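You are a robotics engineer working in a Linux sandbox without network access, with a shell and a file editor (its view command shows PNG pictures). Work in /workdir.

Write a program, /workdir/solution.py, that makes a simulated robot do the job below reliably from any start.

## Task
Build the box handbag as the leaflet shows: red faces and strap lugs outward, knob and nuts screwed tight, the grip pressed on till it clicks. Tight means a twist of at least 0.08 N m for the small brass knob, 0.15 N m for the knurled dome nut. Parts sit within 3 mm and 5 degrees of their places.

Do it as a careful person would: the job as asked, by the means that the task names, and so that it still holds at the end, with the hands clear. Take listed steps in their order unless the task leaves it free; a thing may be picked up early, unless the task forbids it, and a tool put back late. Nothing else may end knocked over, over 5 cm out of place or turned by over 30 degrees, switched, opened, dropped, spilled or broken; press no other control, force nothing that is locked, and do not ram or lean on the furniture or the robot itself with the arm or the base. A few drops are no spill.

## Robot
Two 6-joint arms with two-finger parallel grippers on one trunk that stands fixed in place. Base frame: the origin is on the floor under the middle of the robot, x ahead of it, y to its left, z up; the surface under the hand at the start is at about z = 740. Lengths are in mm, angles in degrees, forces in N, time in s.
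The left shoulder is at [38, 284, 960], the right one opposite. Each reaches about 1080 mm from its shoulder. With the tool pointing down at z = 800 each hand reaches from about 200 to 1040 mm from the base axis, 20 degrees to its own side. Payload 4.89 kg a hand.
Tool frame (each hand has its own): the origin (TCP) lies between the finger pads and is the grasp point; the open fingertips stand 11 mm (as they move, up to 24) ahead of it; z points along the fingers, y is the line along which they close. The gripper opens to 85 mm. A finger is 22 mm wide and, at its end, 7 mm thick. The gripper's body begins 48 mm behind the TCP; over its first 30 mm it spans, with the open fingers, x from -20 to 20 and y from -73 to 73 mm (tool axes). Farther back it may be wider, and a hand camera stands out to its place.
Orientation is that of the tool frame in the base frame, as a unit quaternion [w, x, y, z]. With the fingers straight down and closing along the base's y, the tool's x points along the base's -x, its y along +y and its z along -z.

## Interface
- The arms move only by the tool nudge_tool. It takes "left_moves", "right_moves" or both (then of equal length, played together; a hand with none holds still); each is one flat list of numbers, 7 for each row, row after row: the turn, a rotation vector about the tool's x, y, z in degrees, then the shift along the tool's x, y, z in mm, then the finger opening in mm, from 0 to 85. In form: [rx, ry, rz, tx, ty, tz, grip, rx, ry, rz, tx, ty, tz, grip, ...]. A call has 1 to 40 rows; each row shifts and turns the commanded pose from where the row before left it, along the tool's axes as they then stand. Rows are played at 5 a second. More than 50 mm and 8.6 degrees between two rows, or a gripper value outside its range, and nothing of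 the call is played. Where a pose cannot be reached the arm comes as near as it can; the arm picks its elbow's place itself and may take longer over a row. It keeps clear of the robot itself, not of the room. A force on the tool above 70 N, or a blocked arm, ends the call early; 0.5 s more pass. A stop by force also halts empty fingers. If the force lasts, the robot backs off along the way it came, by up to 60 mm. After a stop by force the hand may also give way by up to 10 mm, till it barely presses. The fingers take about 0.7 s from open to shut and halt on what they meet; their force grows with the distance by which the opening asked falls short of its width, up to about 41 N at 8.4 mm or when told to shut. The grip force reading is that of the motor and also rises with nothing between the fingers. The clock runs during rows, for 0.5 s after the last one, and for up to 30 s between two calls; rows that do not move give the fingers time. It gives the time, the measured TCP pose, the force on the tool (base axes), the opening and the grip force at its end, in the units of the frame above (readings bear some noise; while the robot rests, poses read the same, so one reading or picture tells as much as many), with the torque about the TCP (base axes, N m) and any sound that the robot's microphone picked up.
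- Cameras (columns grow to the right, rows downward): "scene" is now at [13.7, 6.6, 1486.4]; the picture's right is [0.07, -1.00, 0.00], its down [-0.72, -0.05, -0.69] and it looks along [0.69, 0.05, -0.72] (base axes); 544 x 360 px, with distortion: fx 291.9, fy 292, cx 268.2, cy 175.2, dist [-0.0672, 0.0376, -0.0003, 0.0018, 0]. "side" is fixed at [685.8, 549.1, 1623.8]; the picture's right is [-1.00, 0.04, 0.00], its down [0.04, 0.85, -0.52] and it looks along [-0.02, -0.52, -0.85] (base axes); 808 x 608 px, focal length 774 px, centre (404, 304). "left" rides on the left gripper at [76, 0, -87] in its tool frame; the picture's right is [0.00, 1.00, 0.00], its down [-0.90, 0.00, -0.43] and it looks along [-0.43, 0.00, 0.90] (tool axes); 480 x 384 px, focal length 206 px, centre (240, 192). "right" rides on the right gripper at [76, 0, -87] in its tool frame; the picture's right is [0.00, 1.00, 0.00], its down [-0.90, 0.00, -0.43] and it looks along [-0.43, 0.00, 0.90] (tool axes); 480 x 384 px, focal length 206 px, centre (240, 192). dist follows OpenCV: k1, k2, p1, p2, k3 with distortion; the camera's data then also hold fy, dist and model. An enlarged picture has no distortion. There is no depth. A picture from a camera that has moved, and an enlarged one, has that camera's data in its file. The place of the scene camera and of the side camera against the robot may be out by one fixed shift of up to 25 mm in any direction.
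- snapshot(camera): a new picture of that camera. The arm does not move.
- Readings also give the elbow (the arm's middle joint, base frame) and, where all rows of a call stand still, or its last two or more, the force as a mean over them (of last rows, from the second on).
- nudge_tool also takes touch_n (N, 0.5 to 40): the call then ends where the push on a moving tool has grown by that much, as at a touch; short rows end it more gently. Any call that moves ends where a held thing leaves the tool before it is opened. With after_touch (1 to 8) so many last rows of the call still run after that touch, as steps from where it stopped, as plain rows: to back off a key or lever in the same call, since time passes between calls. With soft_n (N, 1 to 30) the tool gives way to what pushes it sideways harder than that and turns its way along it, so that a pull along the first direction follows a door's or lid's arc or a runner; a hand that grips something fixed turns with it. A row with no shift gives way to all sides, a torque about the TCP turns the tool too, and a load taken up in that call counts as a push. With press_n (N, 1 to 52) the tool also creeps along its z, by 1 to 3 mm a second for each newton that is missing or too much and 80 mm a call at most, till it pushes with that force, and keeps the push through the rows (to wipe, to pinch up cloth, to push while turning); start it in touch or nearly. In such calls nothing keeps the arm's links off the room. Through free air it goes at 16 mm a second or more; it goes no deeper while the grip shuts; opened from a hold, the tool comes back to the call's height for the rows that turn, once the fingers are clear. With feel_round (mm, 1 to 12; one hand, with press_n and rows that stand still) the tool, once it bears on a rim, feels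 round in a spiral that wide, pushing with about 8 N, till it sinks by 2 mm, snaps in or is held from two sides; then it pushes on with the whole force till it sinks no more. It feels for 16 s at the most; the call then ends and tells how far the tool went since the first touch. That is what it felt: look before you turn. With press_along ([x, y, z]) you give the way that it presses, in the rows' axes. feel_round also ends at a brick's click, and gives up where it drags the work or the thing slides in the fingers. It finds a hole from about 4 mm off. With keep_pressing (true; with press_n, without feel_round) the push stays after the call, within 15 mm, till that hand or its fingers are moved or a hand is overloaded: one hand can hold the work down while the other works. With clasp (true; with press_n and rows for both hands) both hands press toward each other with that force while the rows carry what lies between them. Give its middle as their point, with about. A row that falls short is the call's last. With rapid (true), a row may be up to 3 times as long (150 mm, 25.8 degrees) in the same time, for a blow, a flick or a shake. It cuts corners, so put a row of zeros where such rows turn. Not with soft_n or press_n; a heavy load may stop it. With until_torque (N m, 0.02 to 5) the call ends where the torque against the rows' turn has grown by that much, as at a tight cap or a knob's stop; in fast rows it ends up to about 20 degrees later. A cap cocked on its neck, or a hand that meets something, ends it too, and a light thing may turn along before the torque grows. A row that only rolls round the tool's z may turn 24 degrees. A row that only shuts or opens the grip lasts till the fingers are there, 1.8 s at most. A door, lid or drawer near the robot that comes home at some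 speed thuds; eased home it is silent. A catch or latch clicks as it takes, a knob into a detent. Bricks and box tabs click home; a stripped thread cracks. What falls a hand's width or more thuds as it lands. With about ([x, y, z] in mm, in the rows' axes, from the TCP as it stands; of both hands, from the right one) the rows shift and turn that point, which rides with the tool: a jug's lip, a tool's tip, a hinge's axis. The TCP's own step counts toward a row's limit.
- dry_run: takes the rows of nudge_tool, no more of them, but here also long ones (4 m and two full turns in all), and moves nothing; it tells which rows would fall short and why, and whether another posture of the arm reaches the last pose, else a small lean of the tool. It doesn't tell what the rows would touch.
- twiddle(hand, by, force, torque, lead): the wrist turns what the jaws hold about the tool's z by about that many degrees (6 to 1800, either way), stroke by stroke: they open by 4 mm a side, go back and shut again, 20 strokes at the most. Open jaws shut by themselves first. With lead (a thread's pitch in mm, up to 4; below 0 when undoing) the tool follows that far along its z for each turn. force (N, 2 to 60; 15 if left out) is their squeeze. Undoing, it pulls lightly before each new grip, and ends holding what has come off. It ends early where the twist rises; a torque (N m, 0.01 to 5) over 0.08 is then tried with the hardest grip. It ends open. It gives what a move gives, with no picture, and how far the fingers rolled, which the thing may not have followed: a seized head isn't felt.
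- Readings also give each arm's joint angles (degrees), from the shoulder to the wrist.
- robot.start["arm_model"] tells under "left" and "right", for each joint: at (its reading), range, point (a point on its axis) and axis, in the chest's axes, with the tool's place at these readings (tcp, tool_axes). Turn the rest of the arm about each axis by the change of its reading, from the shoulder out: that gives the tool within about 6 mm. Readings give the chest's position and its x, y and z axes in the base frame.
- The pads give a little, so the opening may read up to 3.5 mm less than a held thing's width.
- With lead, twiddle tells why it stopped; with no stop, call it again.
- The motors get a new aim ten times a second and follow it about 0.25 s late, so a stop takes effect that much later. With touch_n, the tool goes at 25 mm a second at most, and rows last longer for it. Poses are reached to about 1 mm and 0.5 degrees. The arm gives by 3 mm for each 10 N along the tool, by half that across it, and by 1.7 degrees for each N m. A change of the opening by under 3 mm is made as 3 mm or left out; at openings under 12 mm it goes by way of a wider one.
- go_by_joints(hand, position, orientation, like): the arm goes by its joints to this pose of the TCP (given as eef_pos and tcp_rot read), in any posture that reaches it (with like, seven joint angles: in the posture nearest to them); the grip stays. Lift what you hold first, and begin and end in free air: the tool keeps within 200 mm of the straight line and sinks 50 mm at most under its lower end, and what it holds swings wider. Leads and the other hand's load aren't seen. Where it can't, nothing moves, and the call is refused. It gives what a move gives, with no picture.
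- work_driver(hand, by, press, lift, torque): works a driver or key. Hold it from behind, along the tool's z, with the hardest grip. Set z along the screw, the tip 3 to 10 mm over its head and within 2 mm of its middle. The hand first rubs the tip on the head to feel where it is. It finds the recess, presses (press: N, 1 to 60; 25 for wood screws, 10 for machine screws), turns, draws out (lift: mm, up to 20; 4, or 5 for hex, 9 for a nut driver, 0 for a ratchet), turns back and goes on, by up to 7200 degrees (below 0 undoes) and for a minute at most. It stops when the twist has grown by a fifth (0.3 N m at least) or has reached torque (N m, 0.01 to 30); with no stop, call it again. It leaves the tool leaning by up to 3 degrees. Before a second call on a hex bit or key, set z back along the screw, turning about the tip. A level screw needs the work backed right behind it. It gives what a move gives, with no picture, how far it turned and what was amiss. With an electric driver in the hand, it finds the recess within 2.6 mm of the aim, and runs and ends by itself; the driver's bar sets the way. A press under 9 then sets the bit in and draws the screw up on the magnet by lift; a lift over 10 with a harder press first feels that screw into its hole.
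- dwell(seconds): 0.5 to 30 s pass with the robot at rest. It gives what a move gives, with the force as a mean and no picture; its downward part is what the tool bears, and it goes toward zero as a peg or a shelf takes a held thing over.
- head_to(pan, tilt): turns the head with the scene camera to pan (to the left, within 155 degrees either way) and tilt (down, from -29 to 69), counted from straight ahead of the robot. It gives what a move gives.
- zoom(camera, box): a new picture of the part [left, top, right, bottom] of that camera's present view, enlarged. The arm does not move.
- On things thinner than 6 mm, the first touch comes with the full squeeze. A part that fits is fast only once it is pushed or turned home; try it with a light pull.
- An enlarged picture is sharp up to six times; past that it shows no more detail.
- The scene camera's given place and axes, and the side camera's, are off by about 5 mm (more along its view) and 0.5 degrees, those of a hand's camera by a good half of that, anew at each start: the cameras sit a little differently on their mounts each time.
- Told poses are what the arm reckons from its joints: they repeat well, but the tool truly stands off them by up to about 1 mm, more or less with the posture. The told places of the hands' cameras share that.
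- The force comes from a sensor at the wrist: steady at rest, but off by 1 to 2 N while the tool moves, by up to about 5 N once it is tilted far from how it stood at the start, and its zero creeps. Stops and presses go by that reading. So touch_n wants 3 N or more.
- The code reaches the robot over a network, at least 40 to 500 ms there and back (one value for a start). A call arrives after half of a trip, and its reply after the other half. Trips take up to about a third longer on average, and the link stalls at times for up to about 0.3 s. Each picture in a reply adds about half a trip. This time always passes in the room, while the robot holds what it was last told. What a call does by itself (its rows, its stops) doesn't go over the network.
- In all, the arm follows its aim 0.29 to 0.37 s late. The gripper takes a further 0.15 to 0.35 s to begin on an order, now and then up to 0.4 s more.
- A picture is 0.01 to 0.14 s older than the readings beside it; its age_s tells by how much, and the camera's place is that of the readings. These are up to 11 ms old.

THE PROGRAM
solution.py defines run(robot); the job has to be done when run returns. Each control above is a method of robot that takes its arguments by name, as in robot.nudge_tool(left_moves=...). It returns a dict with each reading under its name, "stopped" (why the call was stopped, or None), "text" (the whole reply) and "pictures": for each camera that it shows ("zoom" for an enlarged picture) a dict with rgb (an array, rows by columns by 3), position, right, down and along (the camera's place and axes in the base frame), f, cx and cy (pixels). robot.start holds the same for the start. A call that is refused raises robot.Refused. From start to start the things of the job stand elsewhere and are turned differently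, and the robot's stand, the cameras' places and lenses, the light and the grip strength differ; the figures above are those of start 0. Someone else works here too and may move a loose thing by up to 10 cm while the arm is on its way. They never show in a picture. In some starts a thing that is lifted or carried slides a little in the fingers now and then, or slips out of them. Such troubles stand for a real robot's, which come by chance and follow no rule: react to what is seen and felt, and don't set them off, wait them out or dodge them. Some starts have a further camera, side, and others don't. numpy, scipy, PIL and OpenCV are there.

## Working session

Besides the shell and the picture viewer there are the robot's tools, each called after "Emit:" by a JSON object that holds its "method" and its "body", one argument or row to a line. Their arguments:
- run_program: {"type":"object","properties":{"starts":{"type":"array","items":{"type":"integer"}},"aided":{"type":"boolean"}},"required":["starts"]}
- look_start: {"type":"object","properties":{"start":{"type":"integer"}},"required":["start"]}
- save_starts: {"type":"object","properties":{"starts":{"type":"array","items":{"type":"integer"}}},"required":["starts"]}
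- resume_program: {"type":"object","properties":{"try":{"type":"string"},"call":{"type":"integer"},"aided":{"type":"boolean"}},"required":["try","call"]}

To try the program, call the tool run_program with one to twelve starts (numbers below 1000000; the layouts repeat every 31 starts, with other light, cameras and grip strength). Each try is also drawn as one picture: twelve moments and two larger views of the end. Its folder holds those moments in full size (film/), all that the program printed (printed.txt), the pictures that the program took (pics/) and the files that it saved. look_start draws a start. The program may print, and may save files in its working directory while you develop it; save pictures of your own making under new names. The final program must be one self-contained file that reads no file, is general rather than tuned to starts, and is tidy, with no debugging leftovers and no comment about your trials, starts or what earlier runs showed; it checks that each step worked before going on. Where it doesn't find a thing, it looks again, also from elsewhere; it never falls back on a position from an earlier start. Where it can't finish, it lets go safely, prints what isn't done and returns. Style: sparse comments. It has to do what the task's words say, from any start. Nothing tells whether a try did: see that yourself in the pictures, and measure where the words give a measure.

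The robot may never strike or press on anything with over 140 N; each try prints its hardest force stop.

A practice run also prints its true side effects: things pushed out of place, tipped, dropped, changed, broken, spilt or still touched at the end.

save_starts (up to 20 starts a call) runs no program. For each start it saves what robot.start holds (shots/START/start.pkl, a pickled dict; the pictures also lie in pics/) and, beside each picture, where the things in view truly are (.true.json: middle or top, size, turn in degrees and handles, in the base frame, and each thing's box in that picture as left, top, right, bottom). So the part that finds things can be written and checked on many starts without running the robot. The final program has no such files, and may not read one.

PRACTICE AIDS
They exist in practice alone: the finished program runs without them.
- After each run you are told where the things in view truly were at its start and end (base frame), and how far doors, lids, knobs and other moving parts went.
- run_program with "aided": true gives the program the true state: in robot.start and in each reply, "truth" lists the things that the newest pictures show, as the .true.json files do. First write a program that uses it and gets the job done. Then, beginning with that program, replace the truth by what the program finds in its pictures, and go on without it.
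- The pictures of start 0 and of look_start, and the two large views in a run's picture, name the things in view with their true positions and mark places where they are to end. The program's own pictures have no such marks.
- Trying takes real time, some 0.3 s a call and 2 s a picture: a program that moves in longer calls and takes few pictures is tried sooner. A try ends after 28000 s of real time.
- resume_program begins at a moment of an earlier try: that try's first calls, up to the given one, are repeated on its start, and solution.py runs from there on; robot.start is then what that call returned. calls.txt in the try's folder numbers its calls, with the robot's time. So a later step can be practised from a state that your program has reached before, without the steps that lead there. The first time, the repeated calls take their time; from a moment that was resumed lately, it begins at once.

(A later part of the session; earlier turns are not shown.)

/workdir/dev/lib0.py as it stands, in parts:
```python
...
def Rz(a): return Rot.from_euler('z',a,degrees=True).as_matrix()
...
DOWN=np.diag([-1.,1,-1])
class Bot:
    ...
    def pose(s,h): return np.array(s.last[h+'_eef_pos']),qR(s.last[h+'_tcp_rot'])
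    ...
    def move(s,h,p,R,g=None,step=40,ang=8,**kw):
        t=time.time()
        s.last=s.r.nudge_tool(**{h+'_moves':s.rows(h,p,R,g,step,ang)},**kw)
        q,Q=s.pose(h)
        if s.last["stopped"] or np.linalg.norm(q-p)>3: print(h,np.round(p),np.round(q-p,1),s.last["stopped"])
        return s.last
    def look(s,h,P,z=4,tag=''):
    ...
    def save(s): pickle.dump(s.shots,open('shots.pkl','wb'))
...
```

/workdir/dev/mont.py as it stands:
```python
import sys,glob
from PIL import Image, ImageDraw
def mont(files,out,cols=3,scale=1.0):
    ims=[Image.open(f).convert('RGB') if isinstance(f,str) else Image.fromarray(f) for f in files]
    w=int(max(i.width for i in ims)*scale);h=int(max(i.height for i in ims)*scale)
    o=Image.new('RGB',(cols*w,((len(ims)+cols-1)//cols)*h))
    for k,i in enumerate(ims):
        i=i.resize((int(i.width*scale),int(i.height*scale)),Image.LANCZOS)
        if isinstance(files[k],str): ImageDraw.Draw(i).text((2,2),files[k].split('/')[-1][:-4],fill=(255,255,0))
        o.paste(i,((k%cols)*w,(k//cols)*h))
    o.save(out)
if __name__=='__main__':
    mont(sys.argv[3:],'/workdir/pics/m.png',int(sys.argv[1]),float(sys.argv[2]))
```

Emit:
{"method": "run_program", "body": {
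  "starts": [0]
}}

```text
start 0: the program ran to its end; ended at 64 s after 60 calls; force stops 0; side effects: none; picture: runs/004_start0/film.png
truly, at the start (base frame, mm): walnut bag end middle [653.0, 189.0, 790.0], turned 109.0 degrees; walnut bag end middle [666.0, 330.0, 790.0], turned 149.0 degrees; badge leather panel middle [745.0, 250.0, 787.0], turned -90.0 degrees; cream divider middle [795.0, 250.0, 783.0], turned -90.0 degrees; pocket leather panel middle [847.0, 250.0, 787.0], turned 90.0 degrees; walnut bag rim middle [866.0, -308.0, 757.0], turned -96.0 degrees; leather bag top middle [725.0, -228.0, 758.0], turned 89.0 degrees; strap lug middle [650.0, 81.0, 759.0], turned 90.0 degrees; black collar middle [904.0, 82.0, 745.0], turned -178.0 degrees; strap lug middle [650.0, -81.0, 759.0], turned -90.0 degrees; black collar middle [548.0, -168.0, 745.0], turned -53.0 degrees; brass bag handle middle [675.0, -260.0, 779.0], turned -90.0 degrees; small brass knob middle [598.0, -83.0, 757.0], turned 180.0 degrees; black leather grip middle [653.0, 5.0, 757.0], turned -133.0 degrees; knurled dome nut middle [699.0, 253.0, 758.0], turned -90.0 degrees; knurled dome nut middle [594.0, 142.0, 758.0], turned 178.0 degrees
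truly, at the end (base frame, mm): walnut bag end middle [653.0, 189.0, 790.0], turned 109.0 degrees; walnut bag end middle [666.0, 330.0, 790.0], turned 149.0 degrees; badge leather panel middle [745.0, 250.0, 787.0], turned -90.0 degrees; cream divider middle [795.0, 250.0, 783.0], turned -90.0 degrees; pocket leather panel middle [847.0, 250.0, 787.0], turned 90.0 degrees; walnut bag rim middle [866.0, -308.0, 757.0], turned -96.0 degrees; leather bag top middle [725.0, -228.0, 758.0], turned 89.0 degrees; strap lug middle [650.0, 81.0, 759.0], turned 90.0 degrees; black collar middle [904.0, 82.0, 745.0], turned -178.0 degrees; strap lug middle [650.0, -81.0, 759.0], turned -90.0 degrees; black collar middle [548.0, -168.0, 745.0], turned -53.0 degrees; brass bag handle middle [675.0, -260.0, 779.0], turned -90.0 degrees; small brass knob middle [598.0, -83.0, 757.0], turned 180.0 degrees; black leather grip middle [653.0, 5.0, 757.0], turned -133.0 degrees; knurled dome nut middle [699.0, 253.0, 758.0], turned -90.0 degrees; knurled dome nut middle [594.0, 142.0, 758.0], turned 178.0 degrees
left [826. 250. 950.] [-4.7 -2.1 -0.2] None
left [825. 250. 950.] [ -1.5   0.2 -21.6] None
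```

```bash
cd /workdir; d=$(ls -d runs/* | tail -1); f=($(ls $d/pics/*zoom.png)); echo ${#f[@]}; python3 dev/mont.py 4 1 ${f[@]:0:16}; cp pics/m.png pics/m1.png;  python3 dev/mont.py 4 1 ${f[@]:16}
```

```text
27
```

View /workdir/pics/m1.png

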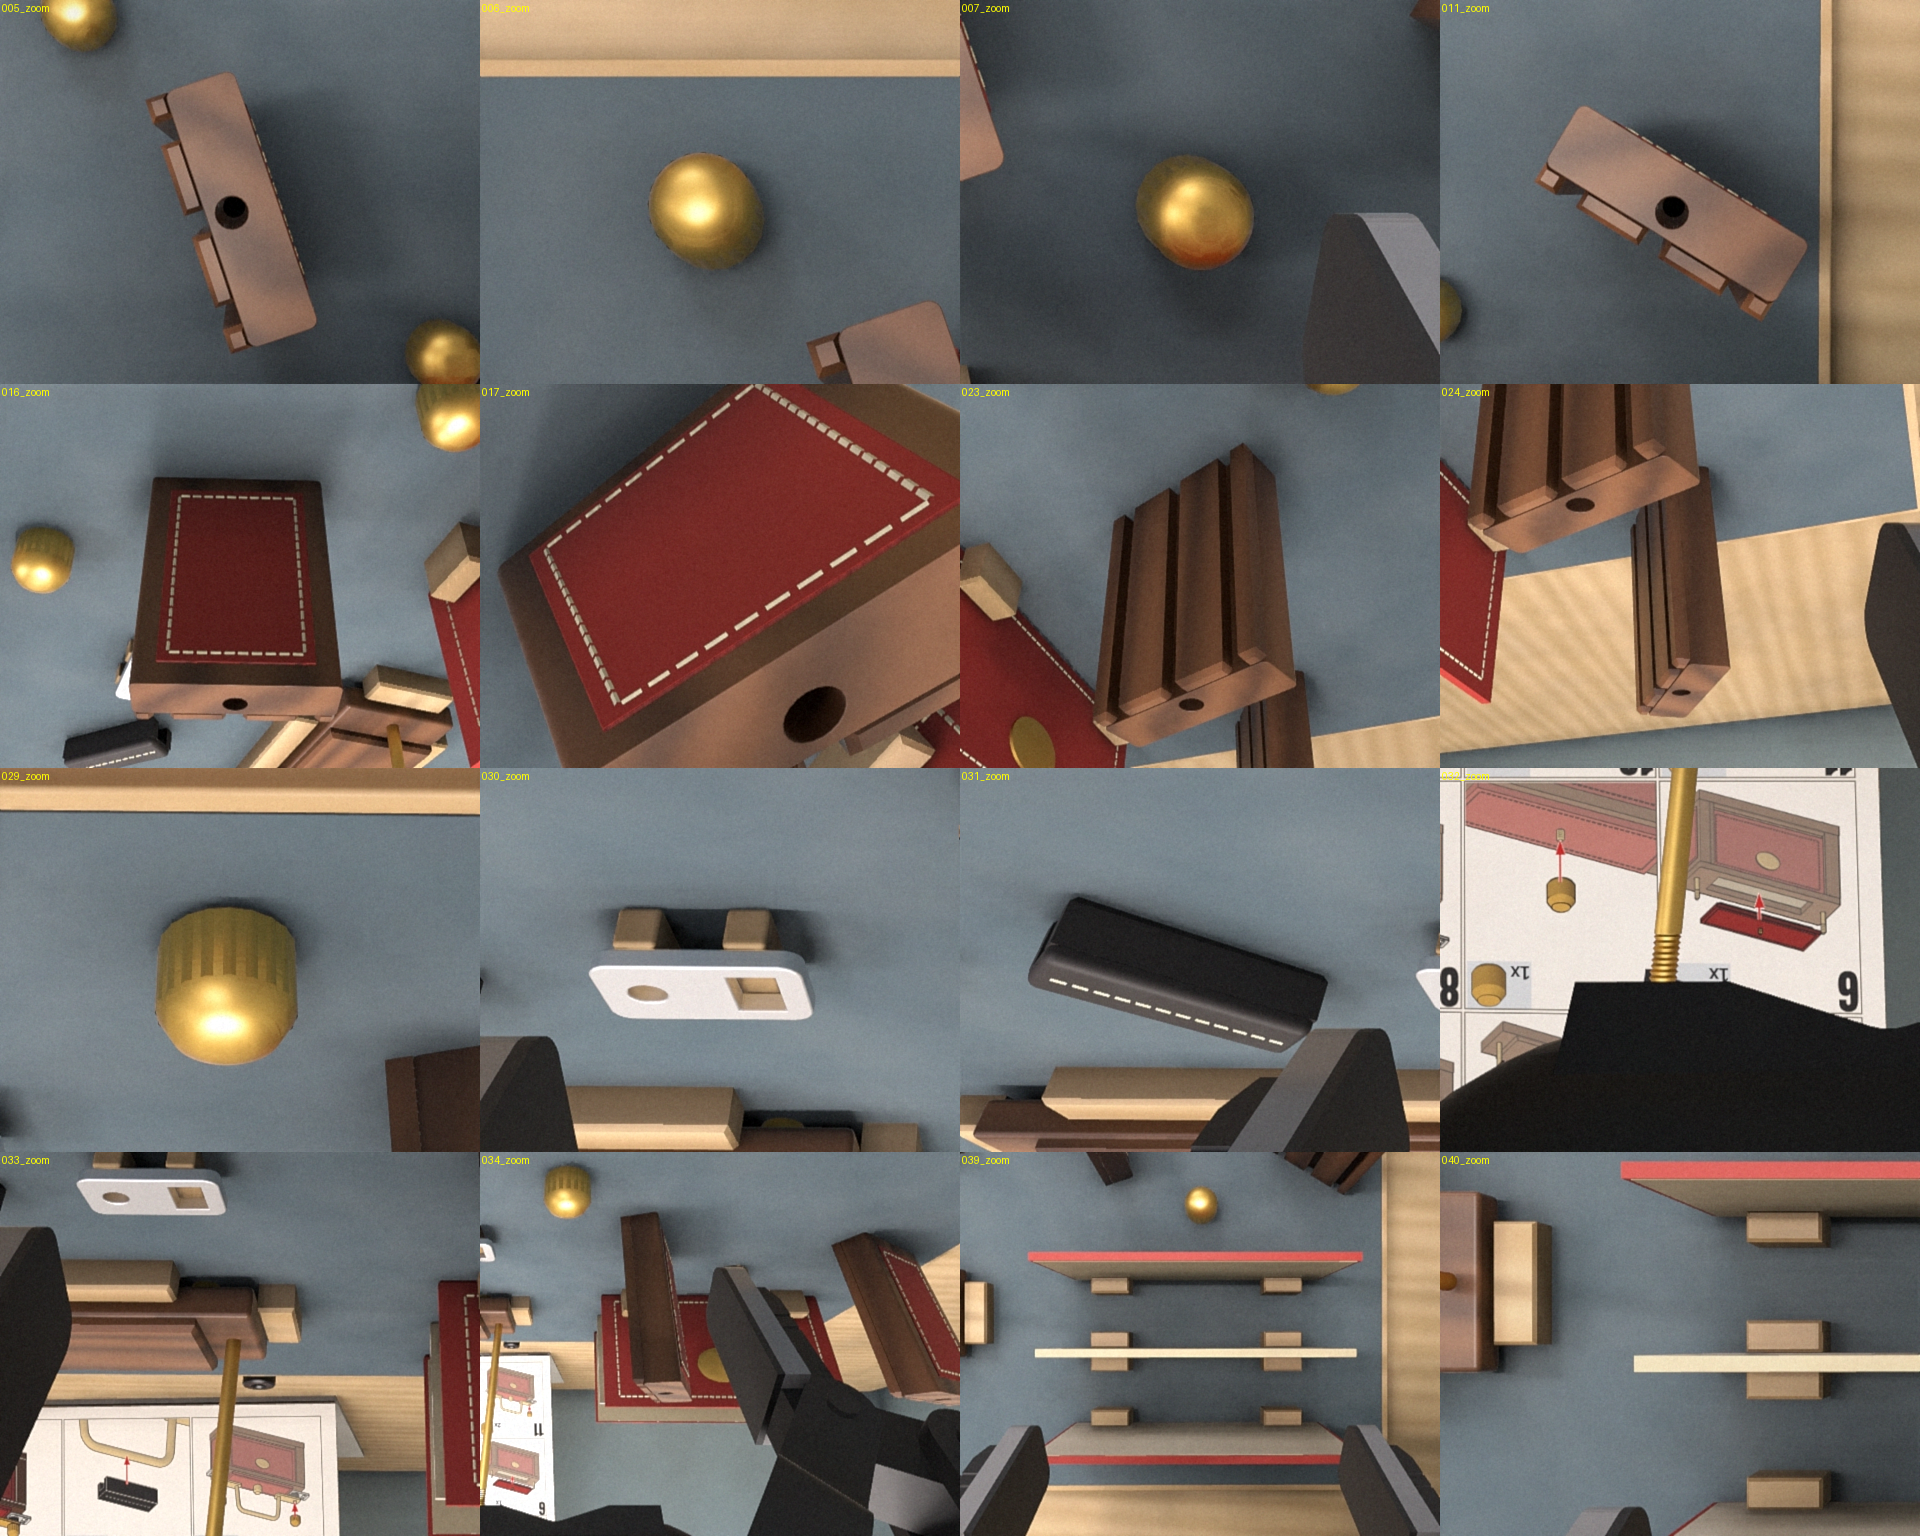

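View /workdir/pics/m.png

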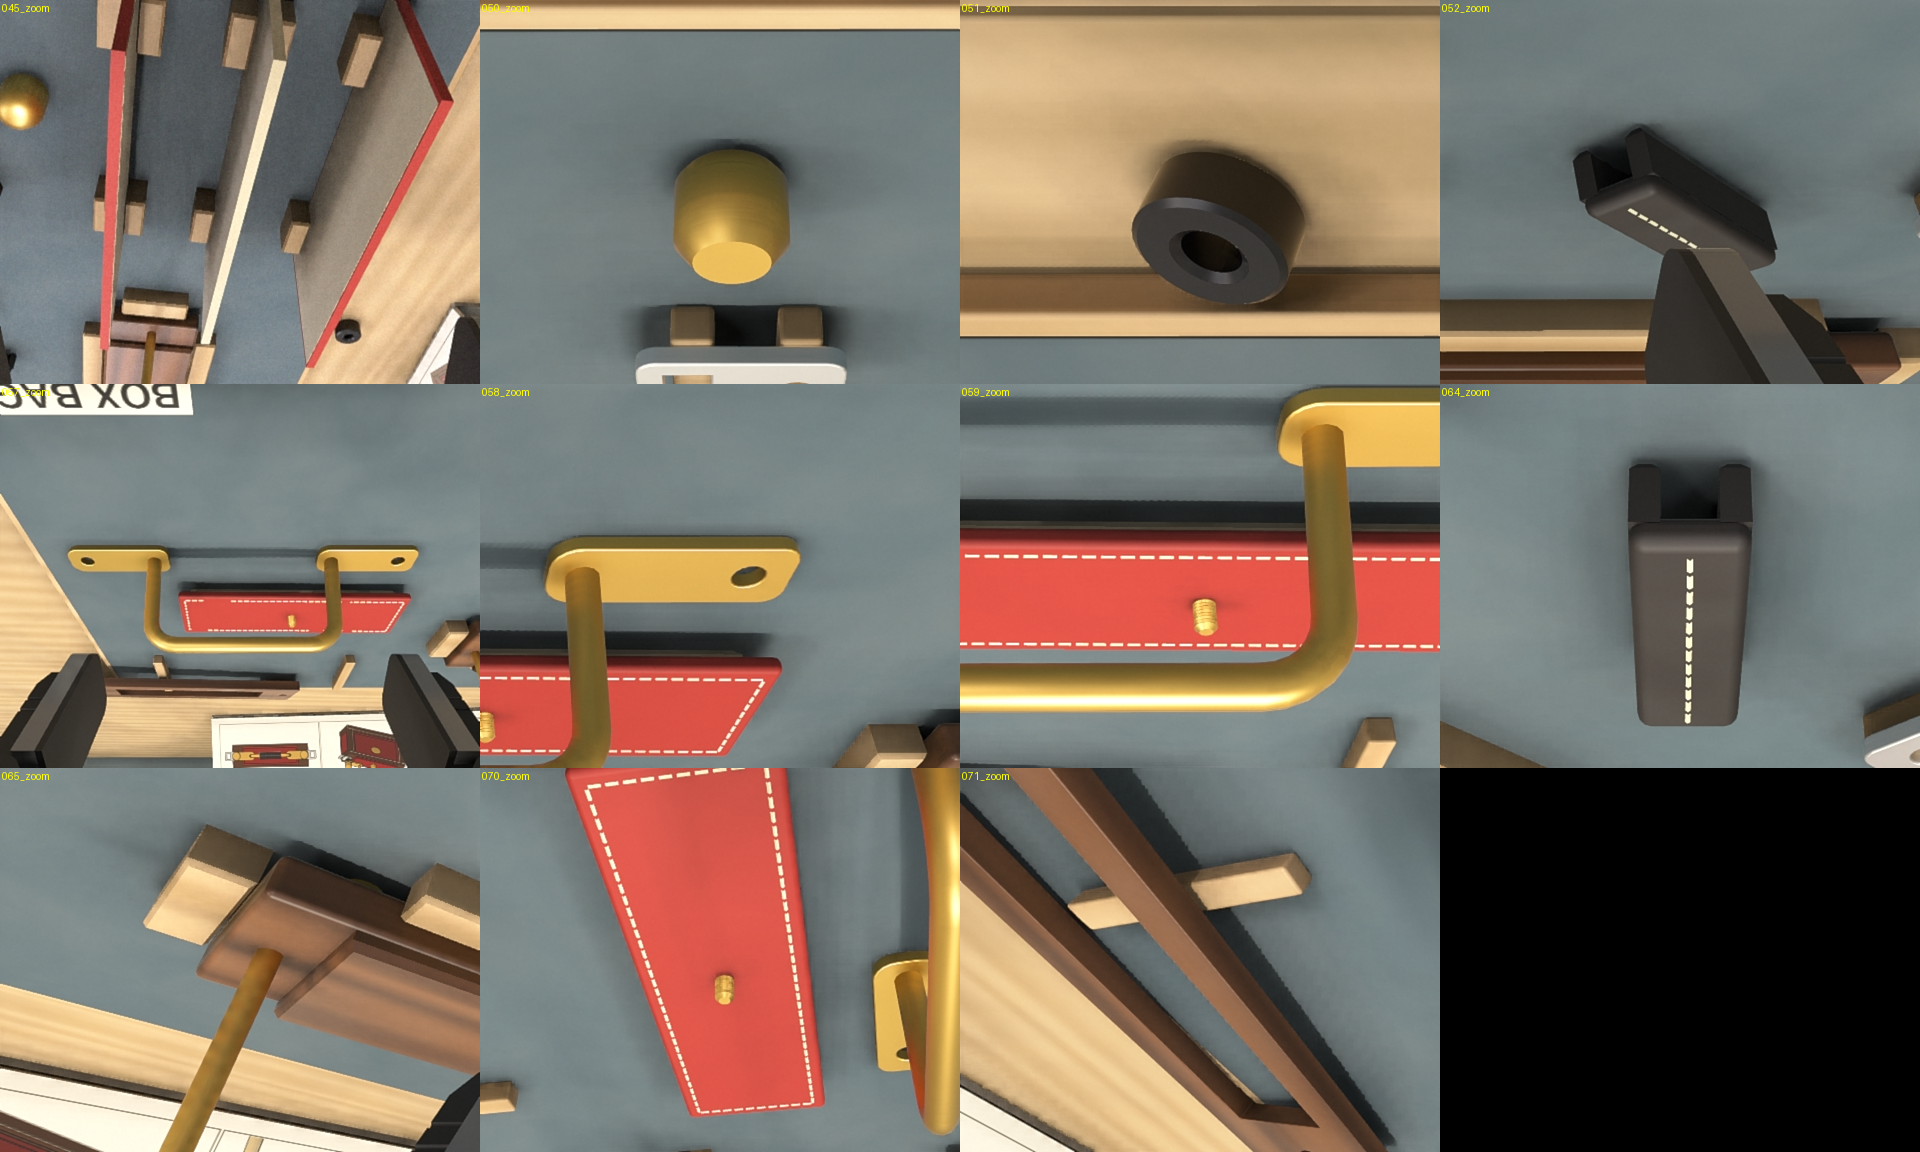

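```bash
cd /workdir; cat > dev/ortho.py <<'E'
import numpy as np, cv2, pickle
from scipy.spatial.transform import Rotation as Rot
def proj(pic,P):
    v=(P-pic['position'])@np.array([pic['right'],pic['down'],pic['along']]).T
    return np.stack([pic['cx']+pic['f']*v[...,0]/v[...,2],pic['cy']+pic['f']*v[...,1]/v[...,2]],-1)
def ortho(pic,O,ex,ey,w,h,s=8,step=5):
    a=(np.arange(int(w*s))+.5)/s-w/2;b=(np.arange(int(h*s))+.5)/s-h/2
    P=np.array(O,float)+a[None,:,None]*np.array(ex)+b[:,None,None]*np.array(ey)
    u=(proj(pic,P)-.5).astype(np.float32)
    im=cv2.remap(pic['rgb'],u[...,0],u[...,1],cv2.INTER_CUBIC)
    im=(255*(im/255.)**.7).astype(np.uint8)
    o=im.copy()
    for k in range(-200,200,step):
        x=int((k+w/2)*s);y=int((k+h/2)*s)
        cv2.line(o,(x,0),(x,9999),(0,255,255),1);cv2.line(o,(0,y),(9999,y),(0,255,255),1)
    im=cv2.addWeighted(im,.75,o,.25,0)
    for k in range(-200,200,2*step):
        x=int((k+w/2)*s);y=int((k+h/2)*s)
        cv2.putText(im,str(k),(x-8,10),0,.35,(255,255,0));cv2.putText(im,str(k),(0,y+4),0,.35,(255,255,0))
    return im
def ax(a): return np.array([np.cos(np.radians(a)),np.sin(np.radians(a)),0])
E
python3 - <<'E'
import sys;sys.path.insert(0,'dev')
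from ortho import *; from mont import mont
A=pickle.load(open('runs/003_start0/shots.pkl','rb'));B=pickle.load(open('runs/004_start0/shots.pkl','rb'))
X,Y,Z=np.eye(3)
ims=[ortho(B[0],[653,189,831],ax(19),ax(109),70,44,12),
ortho(A[3],[650,-81,761],Y,X,70,44,12),
ortho(B[21],[675,-190,753],Y,X,70,44,12),
ortho(B[23],[653,5,757]-28*ax(47),ax(137),-Z,35,22,24),
ortho(A[1],[775,-70,765],Y,X,140,88,6),
ortho(A[8],[866,-308,761],ax(84),ax(-6),210,132,4),
]
mont(ims,'pics/m.png',2)
E
```

```text
(no output)
```

View /workdir/pics/m.png

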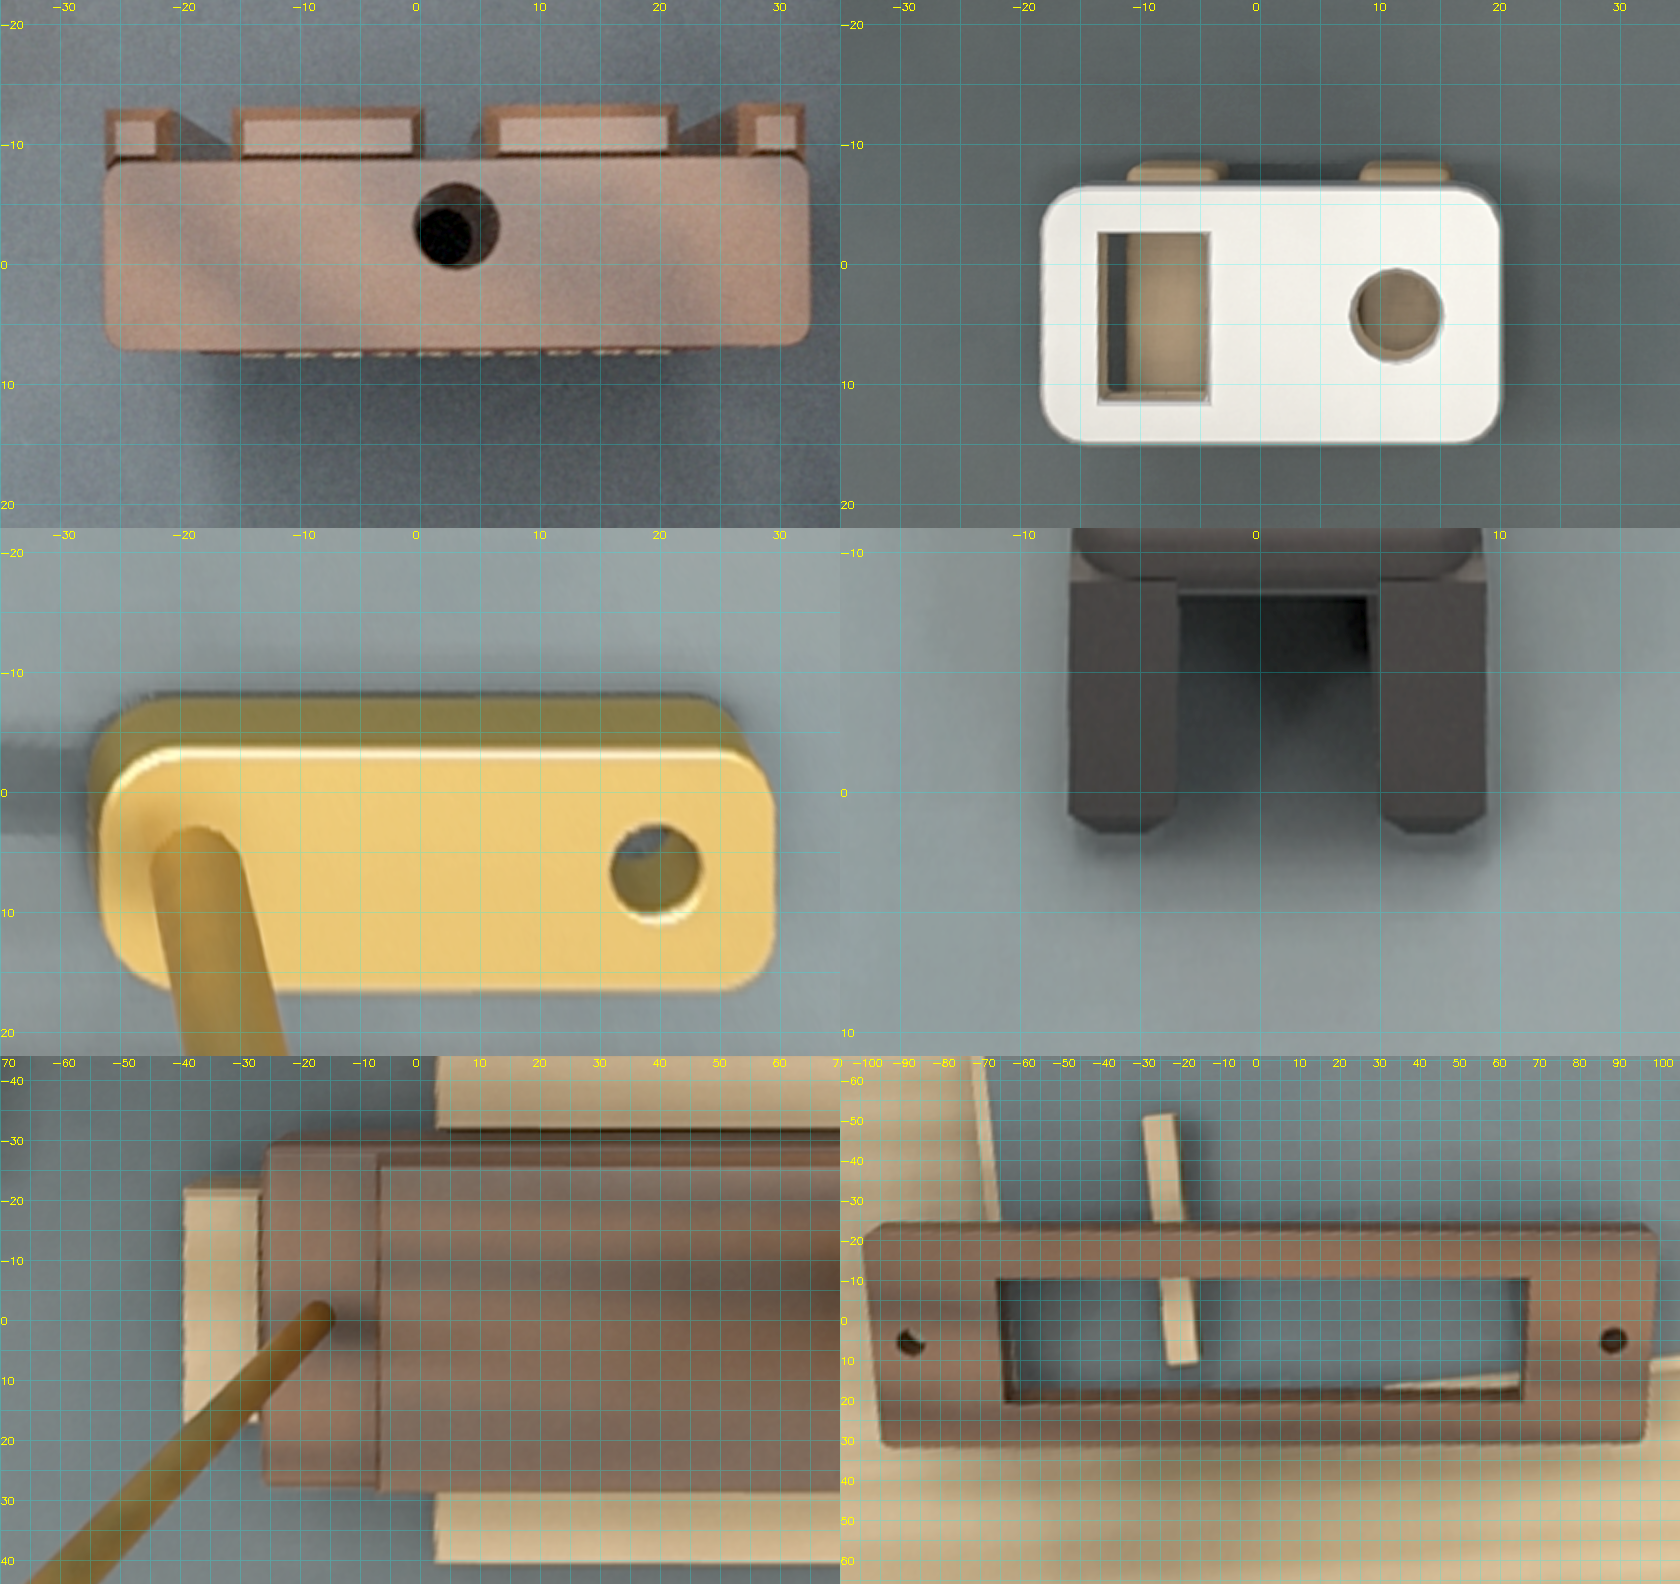

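```bash
cd /workdir; cat > dev/e1.py <<'E'
def run(robot):
    b=Bot(robot);h='right'
    def rd(tag):
        p,R=b.pose(h);print(tag,p,np.round(Rot.from_matrix(R@DOWN.T).as_rotvec(degrees=True),2),b.last[h+'_wrist_force'],b.last[h+'_width'],b.last[h+'_finger_force'],b.last['clock'],b.last['stopped'])
    def raw(rows,**k): b.last=robot.nudge_tool(right_moves=[float(x) for x in rows],**k)
    b.move(h,[610,-330,900],DOWN);rd('arr')
    for i in range(2): b.last=robot.dwell(seconds=.5);rd('dw')
    for i in range(2): raw([0,0,0,0,0,0,85]);rd('zero')
    for i in range(4): raw([0,0,0,0,.3,0,85]);rd('y+.3')
    for i in range(3): raw([0,0,0,0,-.3,0,85]);rd('y-.3')
    for i in range(3): raw([0,0,0,.3,0,0,85]);rd('x-.3')
    for i in range(3): b.move(h,[610,-330,900],DOWN);rd('fix')
    b.move(h,[610,-330,800],DOWN);rd('arr')
    for g in (85,70,55,40,20,5):
        b.move(h,[610,-330,780],DOWN,g);raw([0,0,0,0,0,0,g]*3)
        b.look(h,[610,-330,780],2,'fingers%d'%g); b.shots[-1]['w']=b.last[h+'_width']
        raw([0,0,0,0,0,2,g]*15,touch_n=3);rd('touch%d'%g)
        if g==85: print(b.last['text'].split('left_eef')[0], b.last['text'].split('tilt')[-1])
        b.last=robot.dwell(seconds=.5);rd('dw')
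    b.move(h,[610,-330,900],DOWN,85)
    b.move('left',[610,-50,1000],DOWN)
    for g in (85,20):
        b.move(h,[700,-280,900],Rz(-90)@DOWN,g);b.last=robot.dwell(seconds=1)
        r=robot.zoom(camera='scene',box=[320,60,470,200]);pic=r['pictures']['zoom'];pic['tcp']=b.pose(h);b.shots.append(pic)
    b.move(h,[700,-280,900],DOWN,20);b.last=robot.dwell(seconds=1)
    r=robot.zoom(camera='scene',box=[320,60,470,200]);pic=r['pictures']['zoom'];pic['tcp']=b.pose(h);b.shots.append(pic)
    b.move(h,[700,-280,900],DOWN,85);b.last=robot.dwell(seconds=1)
    r=robot.zoom(camera='scene',box=[320,60,470,200]);pic=r['pictures']['zoom'];pic['tcp']=b.pose(h);b.shots.append(pic)
    b.save()
E
cat dev/lib0.py dev/e1.py > solution.py
```

```text
(no output)
```

Emit:
{"method": "run_program", "body": {
  "starts": [0],
  "aided": true
}}

```text
start 0: the program ran to its end; ended at 80 s after 63 calls; force stops 0; side effects: none; picture: runs/005_start0/film.png
truly, at the start (base frame, mm): walnut bag end middle [653.0, 189.0, 790.0], turned 109.0 degrees; walnut bag end middle [666.0, 330.0, 790.0], turned 149.0 degrees; badge leather panel middle [745.0, 250.0, 787.0], turned -90.0 degrees; cream divider middle [795.0, 250.0, 783.0], turned -90.0 degrees; pocket leather panel middle [847.0, 250.0, 787.0], turned 90.0 degrees; walnut bag rim middle [866.0, -308.0, 757.0], turned -96.0 degrees; leather bag top middle [725.0, -228.0, 758.0], turned 89.0 degrees; strap lug middle [650.0, 81.0, 759.0], turned 90.0 degrees; black collar middle [904.0, 82.0, 745.0], turned -178.0 degrees; strap lug middle [650.0, -81.0, 759.0], turned -90.0 degrees; black collar middle [548.0, -168.0, 745.0], turned -53.0 degrees; brass bag handle middle [675.0, -260.0, 779.0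], turned -90.0 degrees; small brass knob middle [598.0, -83.0, 757.0], turned 180.0 degrees; black leather grip middle [653.0, 5.0, 757.0], turned -133.0 degrees; knurled dome nut middle [699.0, 253.0, 758.0], turned -90.0 degrees; knurled dome nut middle [594.0, 142.0, 758.0], turned 178.0 degrees
truly, at the end (base frame, mm): walnut bag end middle [653.0, 189.0, 790.0], turned 109.0 degrees; walnut bag end middle [666.0, 330.0, 790.0], turned 149.0 degrees; badge leather panel middle [745.0, 250.0, 787.0], turned -90.0 degrees; cream divider middle [795.0, 250.0, 783.0], turned -90.0 degrees; pocket leather panel middle [847.0, 250.0, 787.0], turned 90.0 degrees; walnut bag rim middle [867.0, -308.0, 757.0], turned -96.0 degrees; leather bag top middle [725.0, -228.0, 758.0], turned 89.0 degrees; strap lug middle [650.0, 81.0, 759.0], turned 90.0 degrees; black collar middle [904.0, 82.0, 745.0], turned -178.0 degrees; strap lug middle [650.0, -81.0, 759.0], turned -90.0 degrees; black collar middle [548.0, -168.0, 745.0], turned -53.0 degrees; brass bag handle middle [675.0, -260.0, 779.0], turned -90.0 degrees; small brass knob middle [598.0, -83.0, 757.0], turned 180.0 degrees; black leather grip middle [653.0, 5.0, 757.0], turned -133.0 degrees; knurled dome nut middle [699.0, 253.0, 758.0], turned -90.0 degrees; knurled dome nut middle [594.0, 142.0, 758.0], turned 178.0 degrees
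.4  900. ] [0. 0. 0.] [-0.1, 0.1, -0.2] 85.2 0.2 14.8 None
x-.3 [ 609.5 -329.4  900. ] [0. 0. 0.] [-0.1, 0.2, -0.3] 85.2 0.0 15.8 None
fix [ 609.5 -329.4  900. ] [0. 0. 0.] [0.0, 0.2, -0.1] 85.2 0.0 16.8 None
fix [ 609.8 -330.6  900. ] [0. 0. 0.] [0.4, 0.3, 0.2] 85.2 0.1 17.8 None
fix [ 610.9 -330.6  900.1] [0. 0. 0.] [0.0, 0.3, -0.4] 85.2 0.1 18.8 None
arr [ 609.8 -329.9  799.9] [0. 0. 0.] [-0.1, -0.2, 0.4] 85.2 0.1 20.2 None
touch85 [ 609.7 -329.6  760.1] [0. 0. 0.] [0.6, 0.2, 0.7] 85.2 0.3 25.8 stopped in row 12 (right hand): the force on the tool changed by as much as was asked; the commanded pose now lies on the row's line, as far along as the tool got
clock: 25.8
 : [3.8, 46.4]
stopped in row 12 (right hand): the force on the tool changed by as much as was asked; the commanded pose now lies on the row's line, as far along as the tool got
dw [ 609.7 -329.6  760.1] [0. 0. 0.] [0.0, 0.3, 0.4] 85.2 0.1 26.9 None
touch70 [ 609.8 -329.8  765.2] [0. 0. 0.] [0.4, 0.1, 1.3] 70.5 0.2 32.7 stopped in row 10 (right hand): the force on the tool changed by as much as was asked; the commanded pose now lies on the row's line, as far along as the tool got
dw [ 609.8 -329.8  765.2] [0. 0. 0.] [0.4, 0.0, 0.5] 70.5 0.1 33.8 None
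touch55 [ 610.6 -329.8  769.3] [0. 0. 0.] [0.7, 0.2, 0.5] 54.8 0.1 39.2 stopped in row 8 (right hand): the force on the tool changed by as much as was asked; the commanded pose now lies on the row's line, as far along as the tool got
dw [ 610.6 -329.8  769.4] [ 0.   -0.11  0.  ] [0.5, -0.1, 0.2] 54.8 0.0 40.3 None
touch40 [ 609.4 -330.5  771.5] [0. 0. 0.] [0.1, -0.4, 0.8] 40.0 0.1 45.4 stopped in row 7 (right hand): the force on the tool changed by as much as was asked; the commanded pose now lies on the row's line, as far along as the tool got
dw [ 609.4 -330.5  771.5] [ 0.   -0.11  0.  ] [0.1, -0.2, 0.2] 40.0 0.0 46.5 None
touch20 [ 610.1 -330.5  773.3] [0. 0. 0.] [0.4, 0.2, 0.6] 20.0 0.0 51.6 stopped in row 6 (right hand): the force on the tool changed by as much as was asked; the commanded pose now lies on the row's line, as far along as the tool got
dw [ 610.2 -330.5  773.3] [ 0.   -0.11  0.  ] [0.4, -0.1, 0.3] 20.0 0.1 52.7 None
touch5 [ 610.5 -329.6  773.4] [0.   0.34 0.  ] [0.3, 0.0, 0.1] 5.5 0.1 57.7 stopped in row 6 (right hand): the force on the tool changed by as much as was asked; the commanded pose now lies on the row's line, as far along as the tool got
dw [ 610.5 -329.6  773.4] [0.   0.34 0.  ] [0.2, -0.1, 0.0] 5.5 0.1 58.8 None
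```

```bash
cd /workdir; d=$(ls -d runs/* | tail -1); head -22 $d/printed.txt; python3 - <<'E'
import sys;sys.path.insert(0,'dev')
from ortho import *; from mont import mont
A=pickle.load(open('runs/005_start0/shots.pkl','rb'))
X,Y,Z=np.eye(3)
ims=[]
for k,(p) in enumerate(A[6:]):
    c,R=p['tcp']
    ims.append(ortho(p,c+[0,0,80],-Y,-Z,240,240,3,10))
ims+= [A[0]['rgb'],A[4]['rgb']]
mont(ims,'pics/m.png',3,.8)
E
```

```text
arr [ 609.8 -329.8  899.7] [0.11 0.   0.  ] [0.2, 0.3, 0.5] 85.2 0.1 1.8 None
dw [ 609.7 -329.6  899.9] [0. 0. 0.] [0.5, 0.6, 0.2] 85.2 0.1 2.9 None
dw [ 609.7 -329.6  899.9] [0. 0. 0.] [0.5, 0.6, 0.3] 85.2 0.1 4.0 None
zero [ 609.7 -329.6  899.9] [0. 0. 0.] [0.1, 0.7, 0.4] 85.2 0.0 5.0 None
zero [ 609.7 -329.6  899.9] [0. 0. 0.] [0.3, 0.9, 0.5] 85.2 0.1 6.0 None
y+.3 [ 609.7 -329.6  899.9] [0. 0. 0.] [0.3, 0.7, 0.3] 85.2 0.0 7.0 None
y+.3 [ 609.7 -329.6  899.9] [0. 0. 0.] [0.5, 0.7, 0.2] 85.2 0.0 8.0 None
y+.3 [ 609.7 -329.6  899.9] [0. 0. 0.] [0.1, 0.6, 0.2] 85.2 0.1 8.9 None
y+.3 [ 610.8 -328.7  900. ] [0. 0. 0.] [0.1, 0.1, -0.1] 85.2 0.1 9.9 None
y-.3 [ 610.8 -328.7  900. ] [0. 0. 0.] [0.3, 0.4, -0.1] 85.2 0.0 10.9 None
y-.3 [ 610.7 -329.5  899.9] [0. 0. 0.] [-0.2, 0.0, -0.5] 85.2 0.0 11.9 None
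y-.3 [ 610.7 -329.5  899.9] [0. 0. 0.] [0.0, 0.0, -0.2] 85.2 0.1 12.9 None
x-.3 [ 609.5 -329.4  900. ] [0. 0. 0.] [-0.1, 0.1, -0.5] 85.2 0.1 13.9 None
x-.3 [ 609.5 -329.4  900. ] [0. 0. 0.] [-0.1, 0.1, -0.2] 85.2 0.2 14.8 None
x-.3 [ 609.5 -329.4  900. ] [0. 0. 0.] [-0.1, 0.2, -0.3] 85.2 0.0 15.8 None
fix [ 609.5 -329.4  900. ] [0. 0. 0.] [0.0, 0.2, -0.1] 85.2 0.0 16.8 None
fix [ 609.8 -330.6  900. ] [0. 0. 0.] [0.4, 0.3, 0.2] 85.2 0.1 17.8 None
fix [ 610.9 -330.6  900.1] [0. 0. 0.] [0.0, 0.3, -0.4] 85.2 0.1 18.8 None
arr [ 609.8 -329.9  799.9] [0. 0. 0.] [-0.1, -0.2, 0.4] 85.2 0.1 20.2 None
touch85 [ 609.7 -329.6  760.1] [0. 0. 0.] [0.6, 0.2, 0.7] 85.2 0.3 25.8 stopped in row 12 (right hand): the force on the tool changed by as much as was asked; the commanded pose now lies on the row's line, as far along as the tool got
clock: 25.8
 : [3.8, 46.4]
```

View /workdir/pics/m.png

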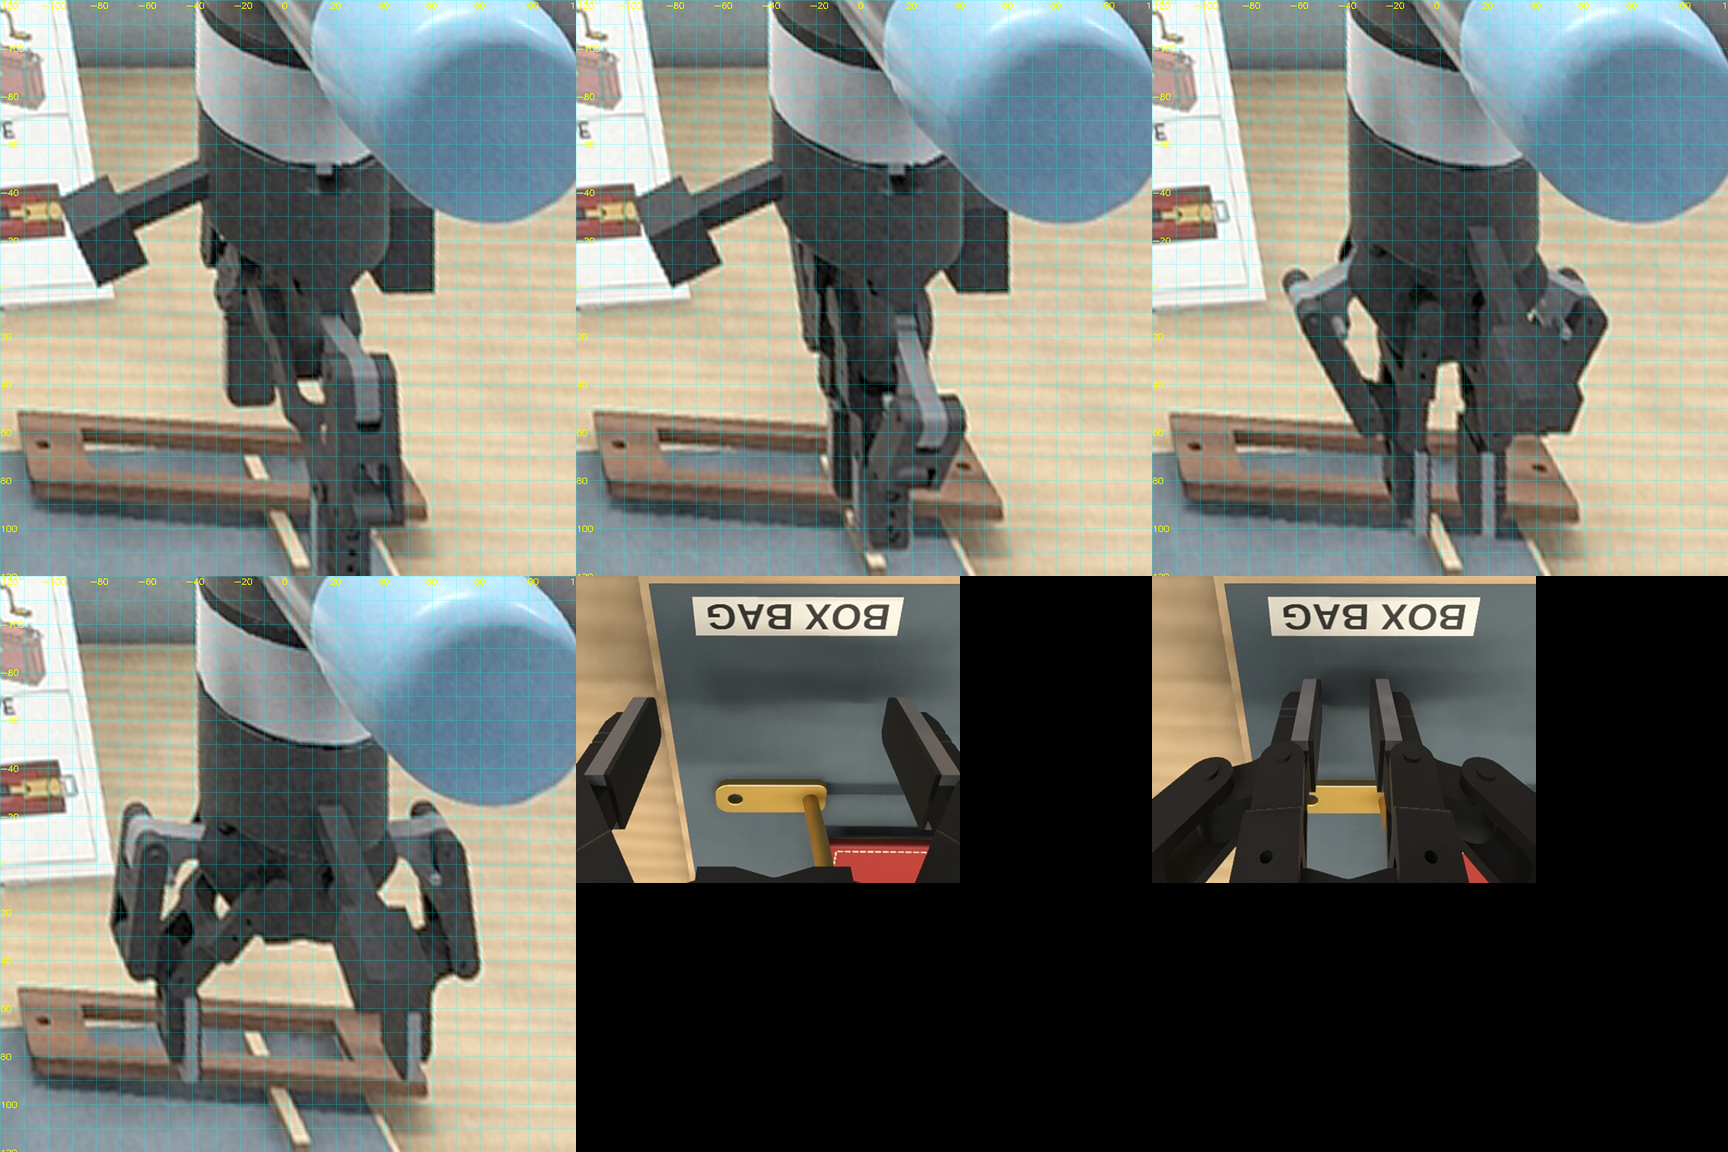

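```bash
cd /workdir; cat > dev/e1.py <<'E'
def run(robot):
    b=Bot(robot);h='right'
    p0,R0=b.pose(h);cmd=p0.copy();L=[]
    def go(d,n=1,tag='',**k):
        d=np.array(d,float);cmd[:]+=d
        b.last=robot.nudge_tool(right_moves=([0,0,0]+[float(x) for x in DOWN.T@d/n]+[85])*n,**k)
        p,R=b.pose(h);L.append(f"{tag} {np.round(cmd,2)} {np.round(p-cmd,2)} {np.round(Rot.from_matrix(R@DOWN.T).as_rotvec(degrees=True),1)}")
    go([90,150,-110],6,'a')
    for i in range(16): go([.2,0,0],1,'x')
    for i in range(8): go([-.2,0,0],1,'x')
    for i in range(12): go([0,.2,0],1,'y')
    for i in range(6): go([0,0,-.3],1,'z')
    for i in range(6): go([0,0,-3],1,'Z')
    for i in range(6): go([0,0,3],3,'T',touch_n=5)
    for i in range(6): go([.2,0,0],1,'xs',touch_n=5)
    for i in range(6): go([.2,0,0],1,'xsoft',soft_n=5)
    for i in range(3): go([0,0,10],1,'u');go([0,0,-10],1,'d')
    open('log.txt','w').write('\n'.join(L))
E
cat dev/lib0.py dev/e1.py > solution.py
```

```text
(no output)
```

Emit:
{"method": "run_program", "body": {
  "starts": [0],
  "aided": true
}}

```text
start 0: the program ran to its end; ended at 75 s after 73 calls; force stops 0; side effects: none; picture: runs/006_start0/film.png
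truly, at the start (base frame, mm): walnut bag end middle [653.0, 189.0, 790.0], turned 109.0 degrees; walnut bag end middle [666.0, 330.0, 790.0], turned 149.0 degrees; badge leather panel middle [745.0, 250.0, 787.0], turned -90.0 degrees; cream divider middle [795.0, 250.0, 783.0], turned -90.0 degrees; pocket leather panel middle [847.0, 250.0, 787.0], turned 90.0 degrees; walnut bag rim middle [866.0, -308.0, 757.0], turned -96.0 degrees; leather bag top middle [725.0, -228.0, 758.0], turned 89.0 degrees; strap lug middle [650.0, 81.0, 759.0], turned 90.0 degrees; black collar middle [904.0, 82.0, 745.0], turned -178.0 degrees; strap lug middle [650.0, -81.0, 759.0], turned -90.0 degrees; black collar middle [548.0, -168.0, 745.0], turned -53.0 degrees; brass bag handle middle [675.0, -260.0, 779.0], turned -90.0 degrees; small brass knob middle [598.0, -83.0, 757.0], turned 180.0 degrees; black leather grip middle [653.0, 5.0, 757.0], turned -133.0 degrees; knurled dome nut middle [699.0, 253.0, 758.0], turned -90.0 degrees; knurled dome nut middle [594.0, 142.0, 758.0], turned 178.0 degrees
truly, at the end (base frame, mm): walnut bag end middle [653.0, 189.0, 790.0], turned 109.0 degrees; walnut bag end middle [666.0, 330.0, 790.0], turned 149.0 degrees; badge leather panel middle [745.0, 250.0, 787.0], turned -90.0 degrees; cream divider middle [795.0, 250.0, 783.0], turned -90.0 degrees; pocket leather panel middle [847.0, 250.0, 787.0], turned 90.0 degrees; walnut bag rim middle [866.0, -308.0, 757.0], turned -96.0 degrees; leather bag top middle [725.0, -228.0, 758.0], turned 89.0 degrees; strap lug middle [650.0, 81.0, 759.0], turned 90.0 degrees; black collar middle [904.0, 82.0, 745.0], turned -178.0 degrees; strap lug middle [650.0, -81.0, 759.0], turned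 -90.0 degrees; black collar middle [548.0, -168.0, 745.0], turned -53.0 degrees; brass bag handle middle [675.0, -260.0, 779.0], turned -90.0 degrees; small brass knob middle [598.0, -83.0, 757.0], turned 180.0 degrees; black leather grip middle [653.0, 5.0, 757.0], turned -133.0 degrees; knurled dome nut middle [699.0, 253.0, 758.0], turned -90.0 degrees; knurled dome nut middle [594.0, 142.0, 758.0], turned 178.0 degrees
```

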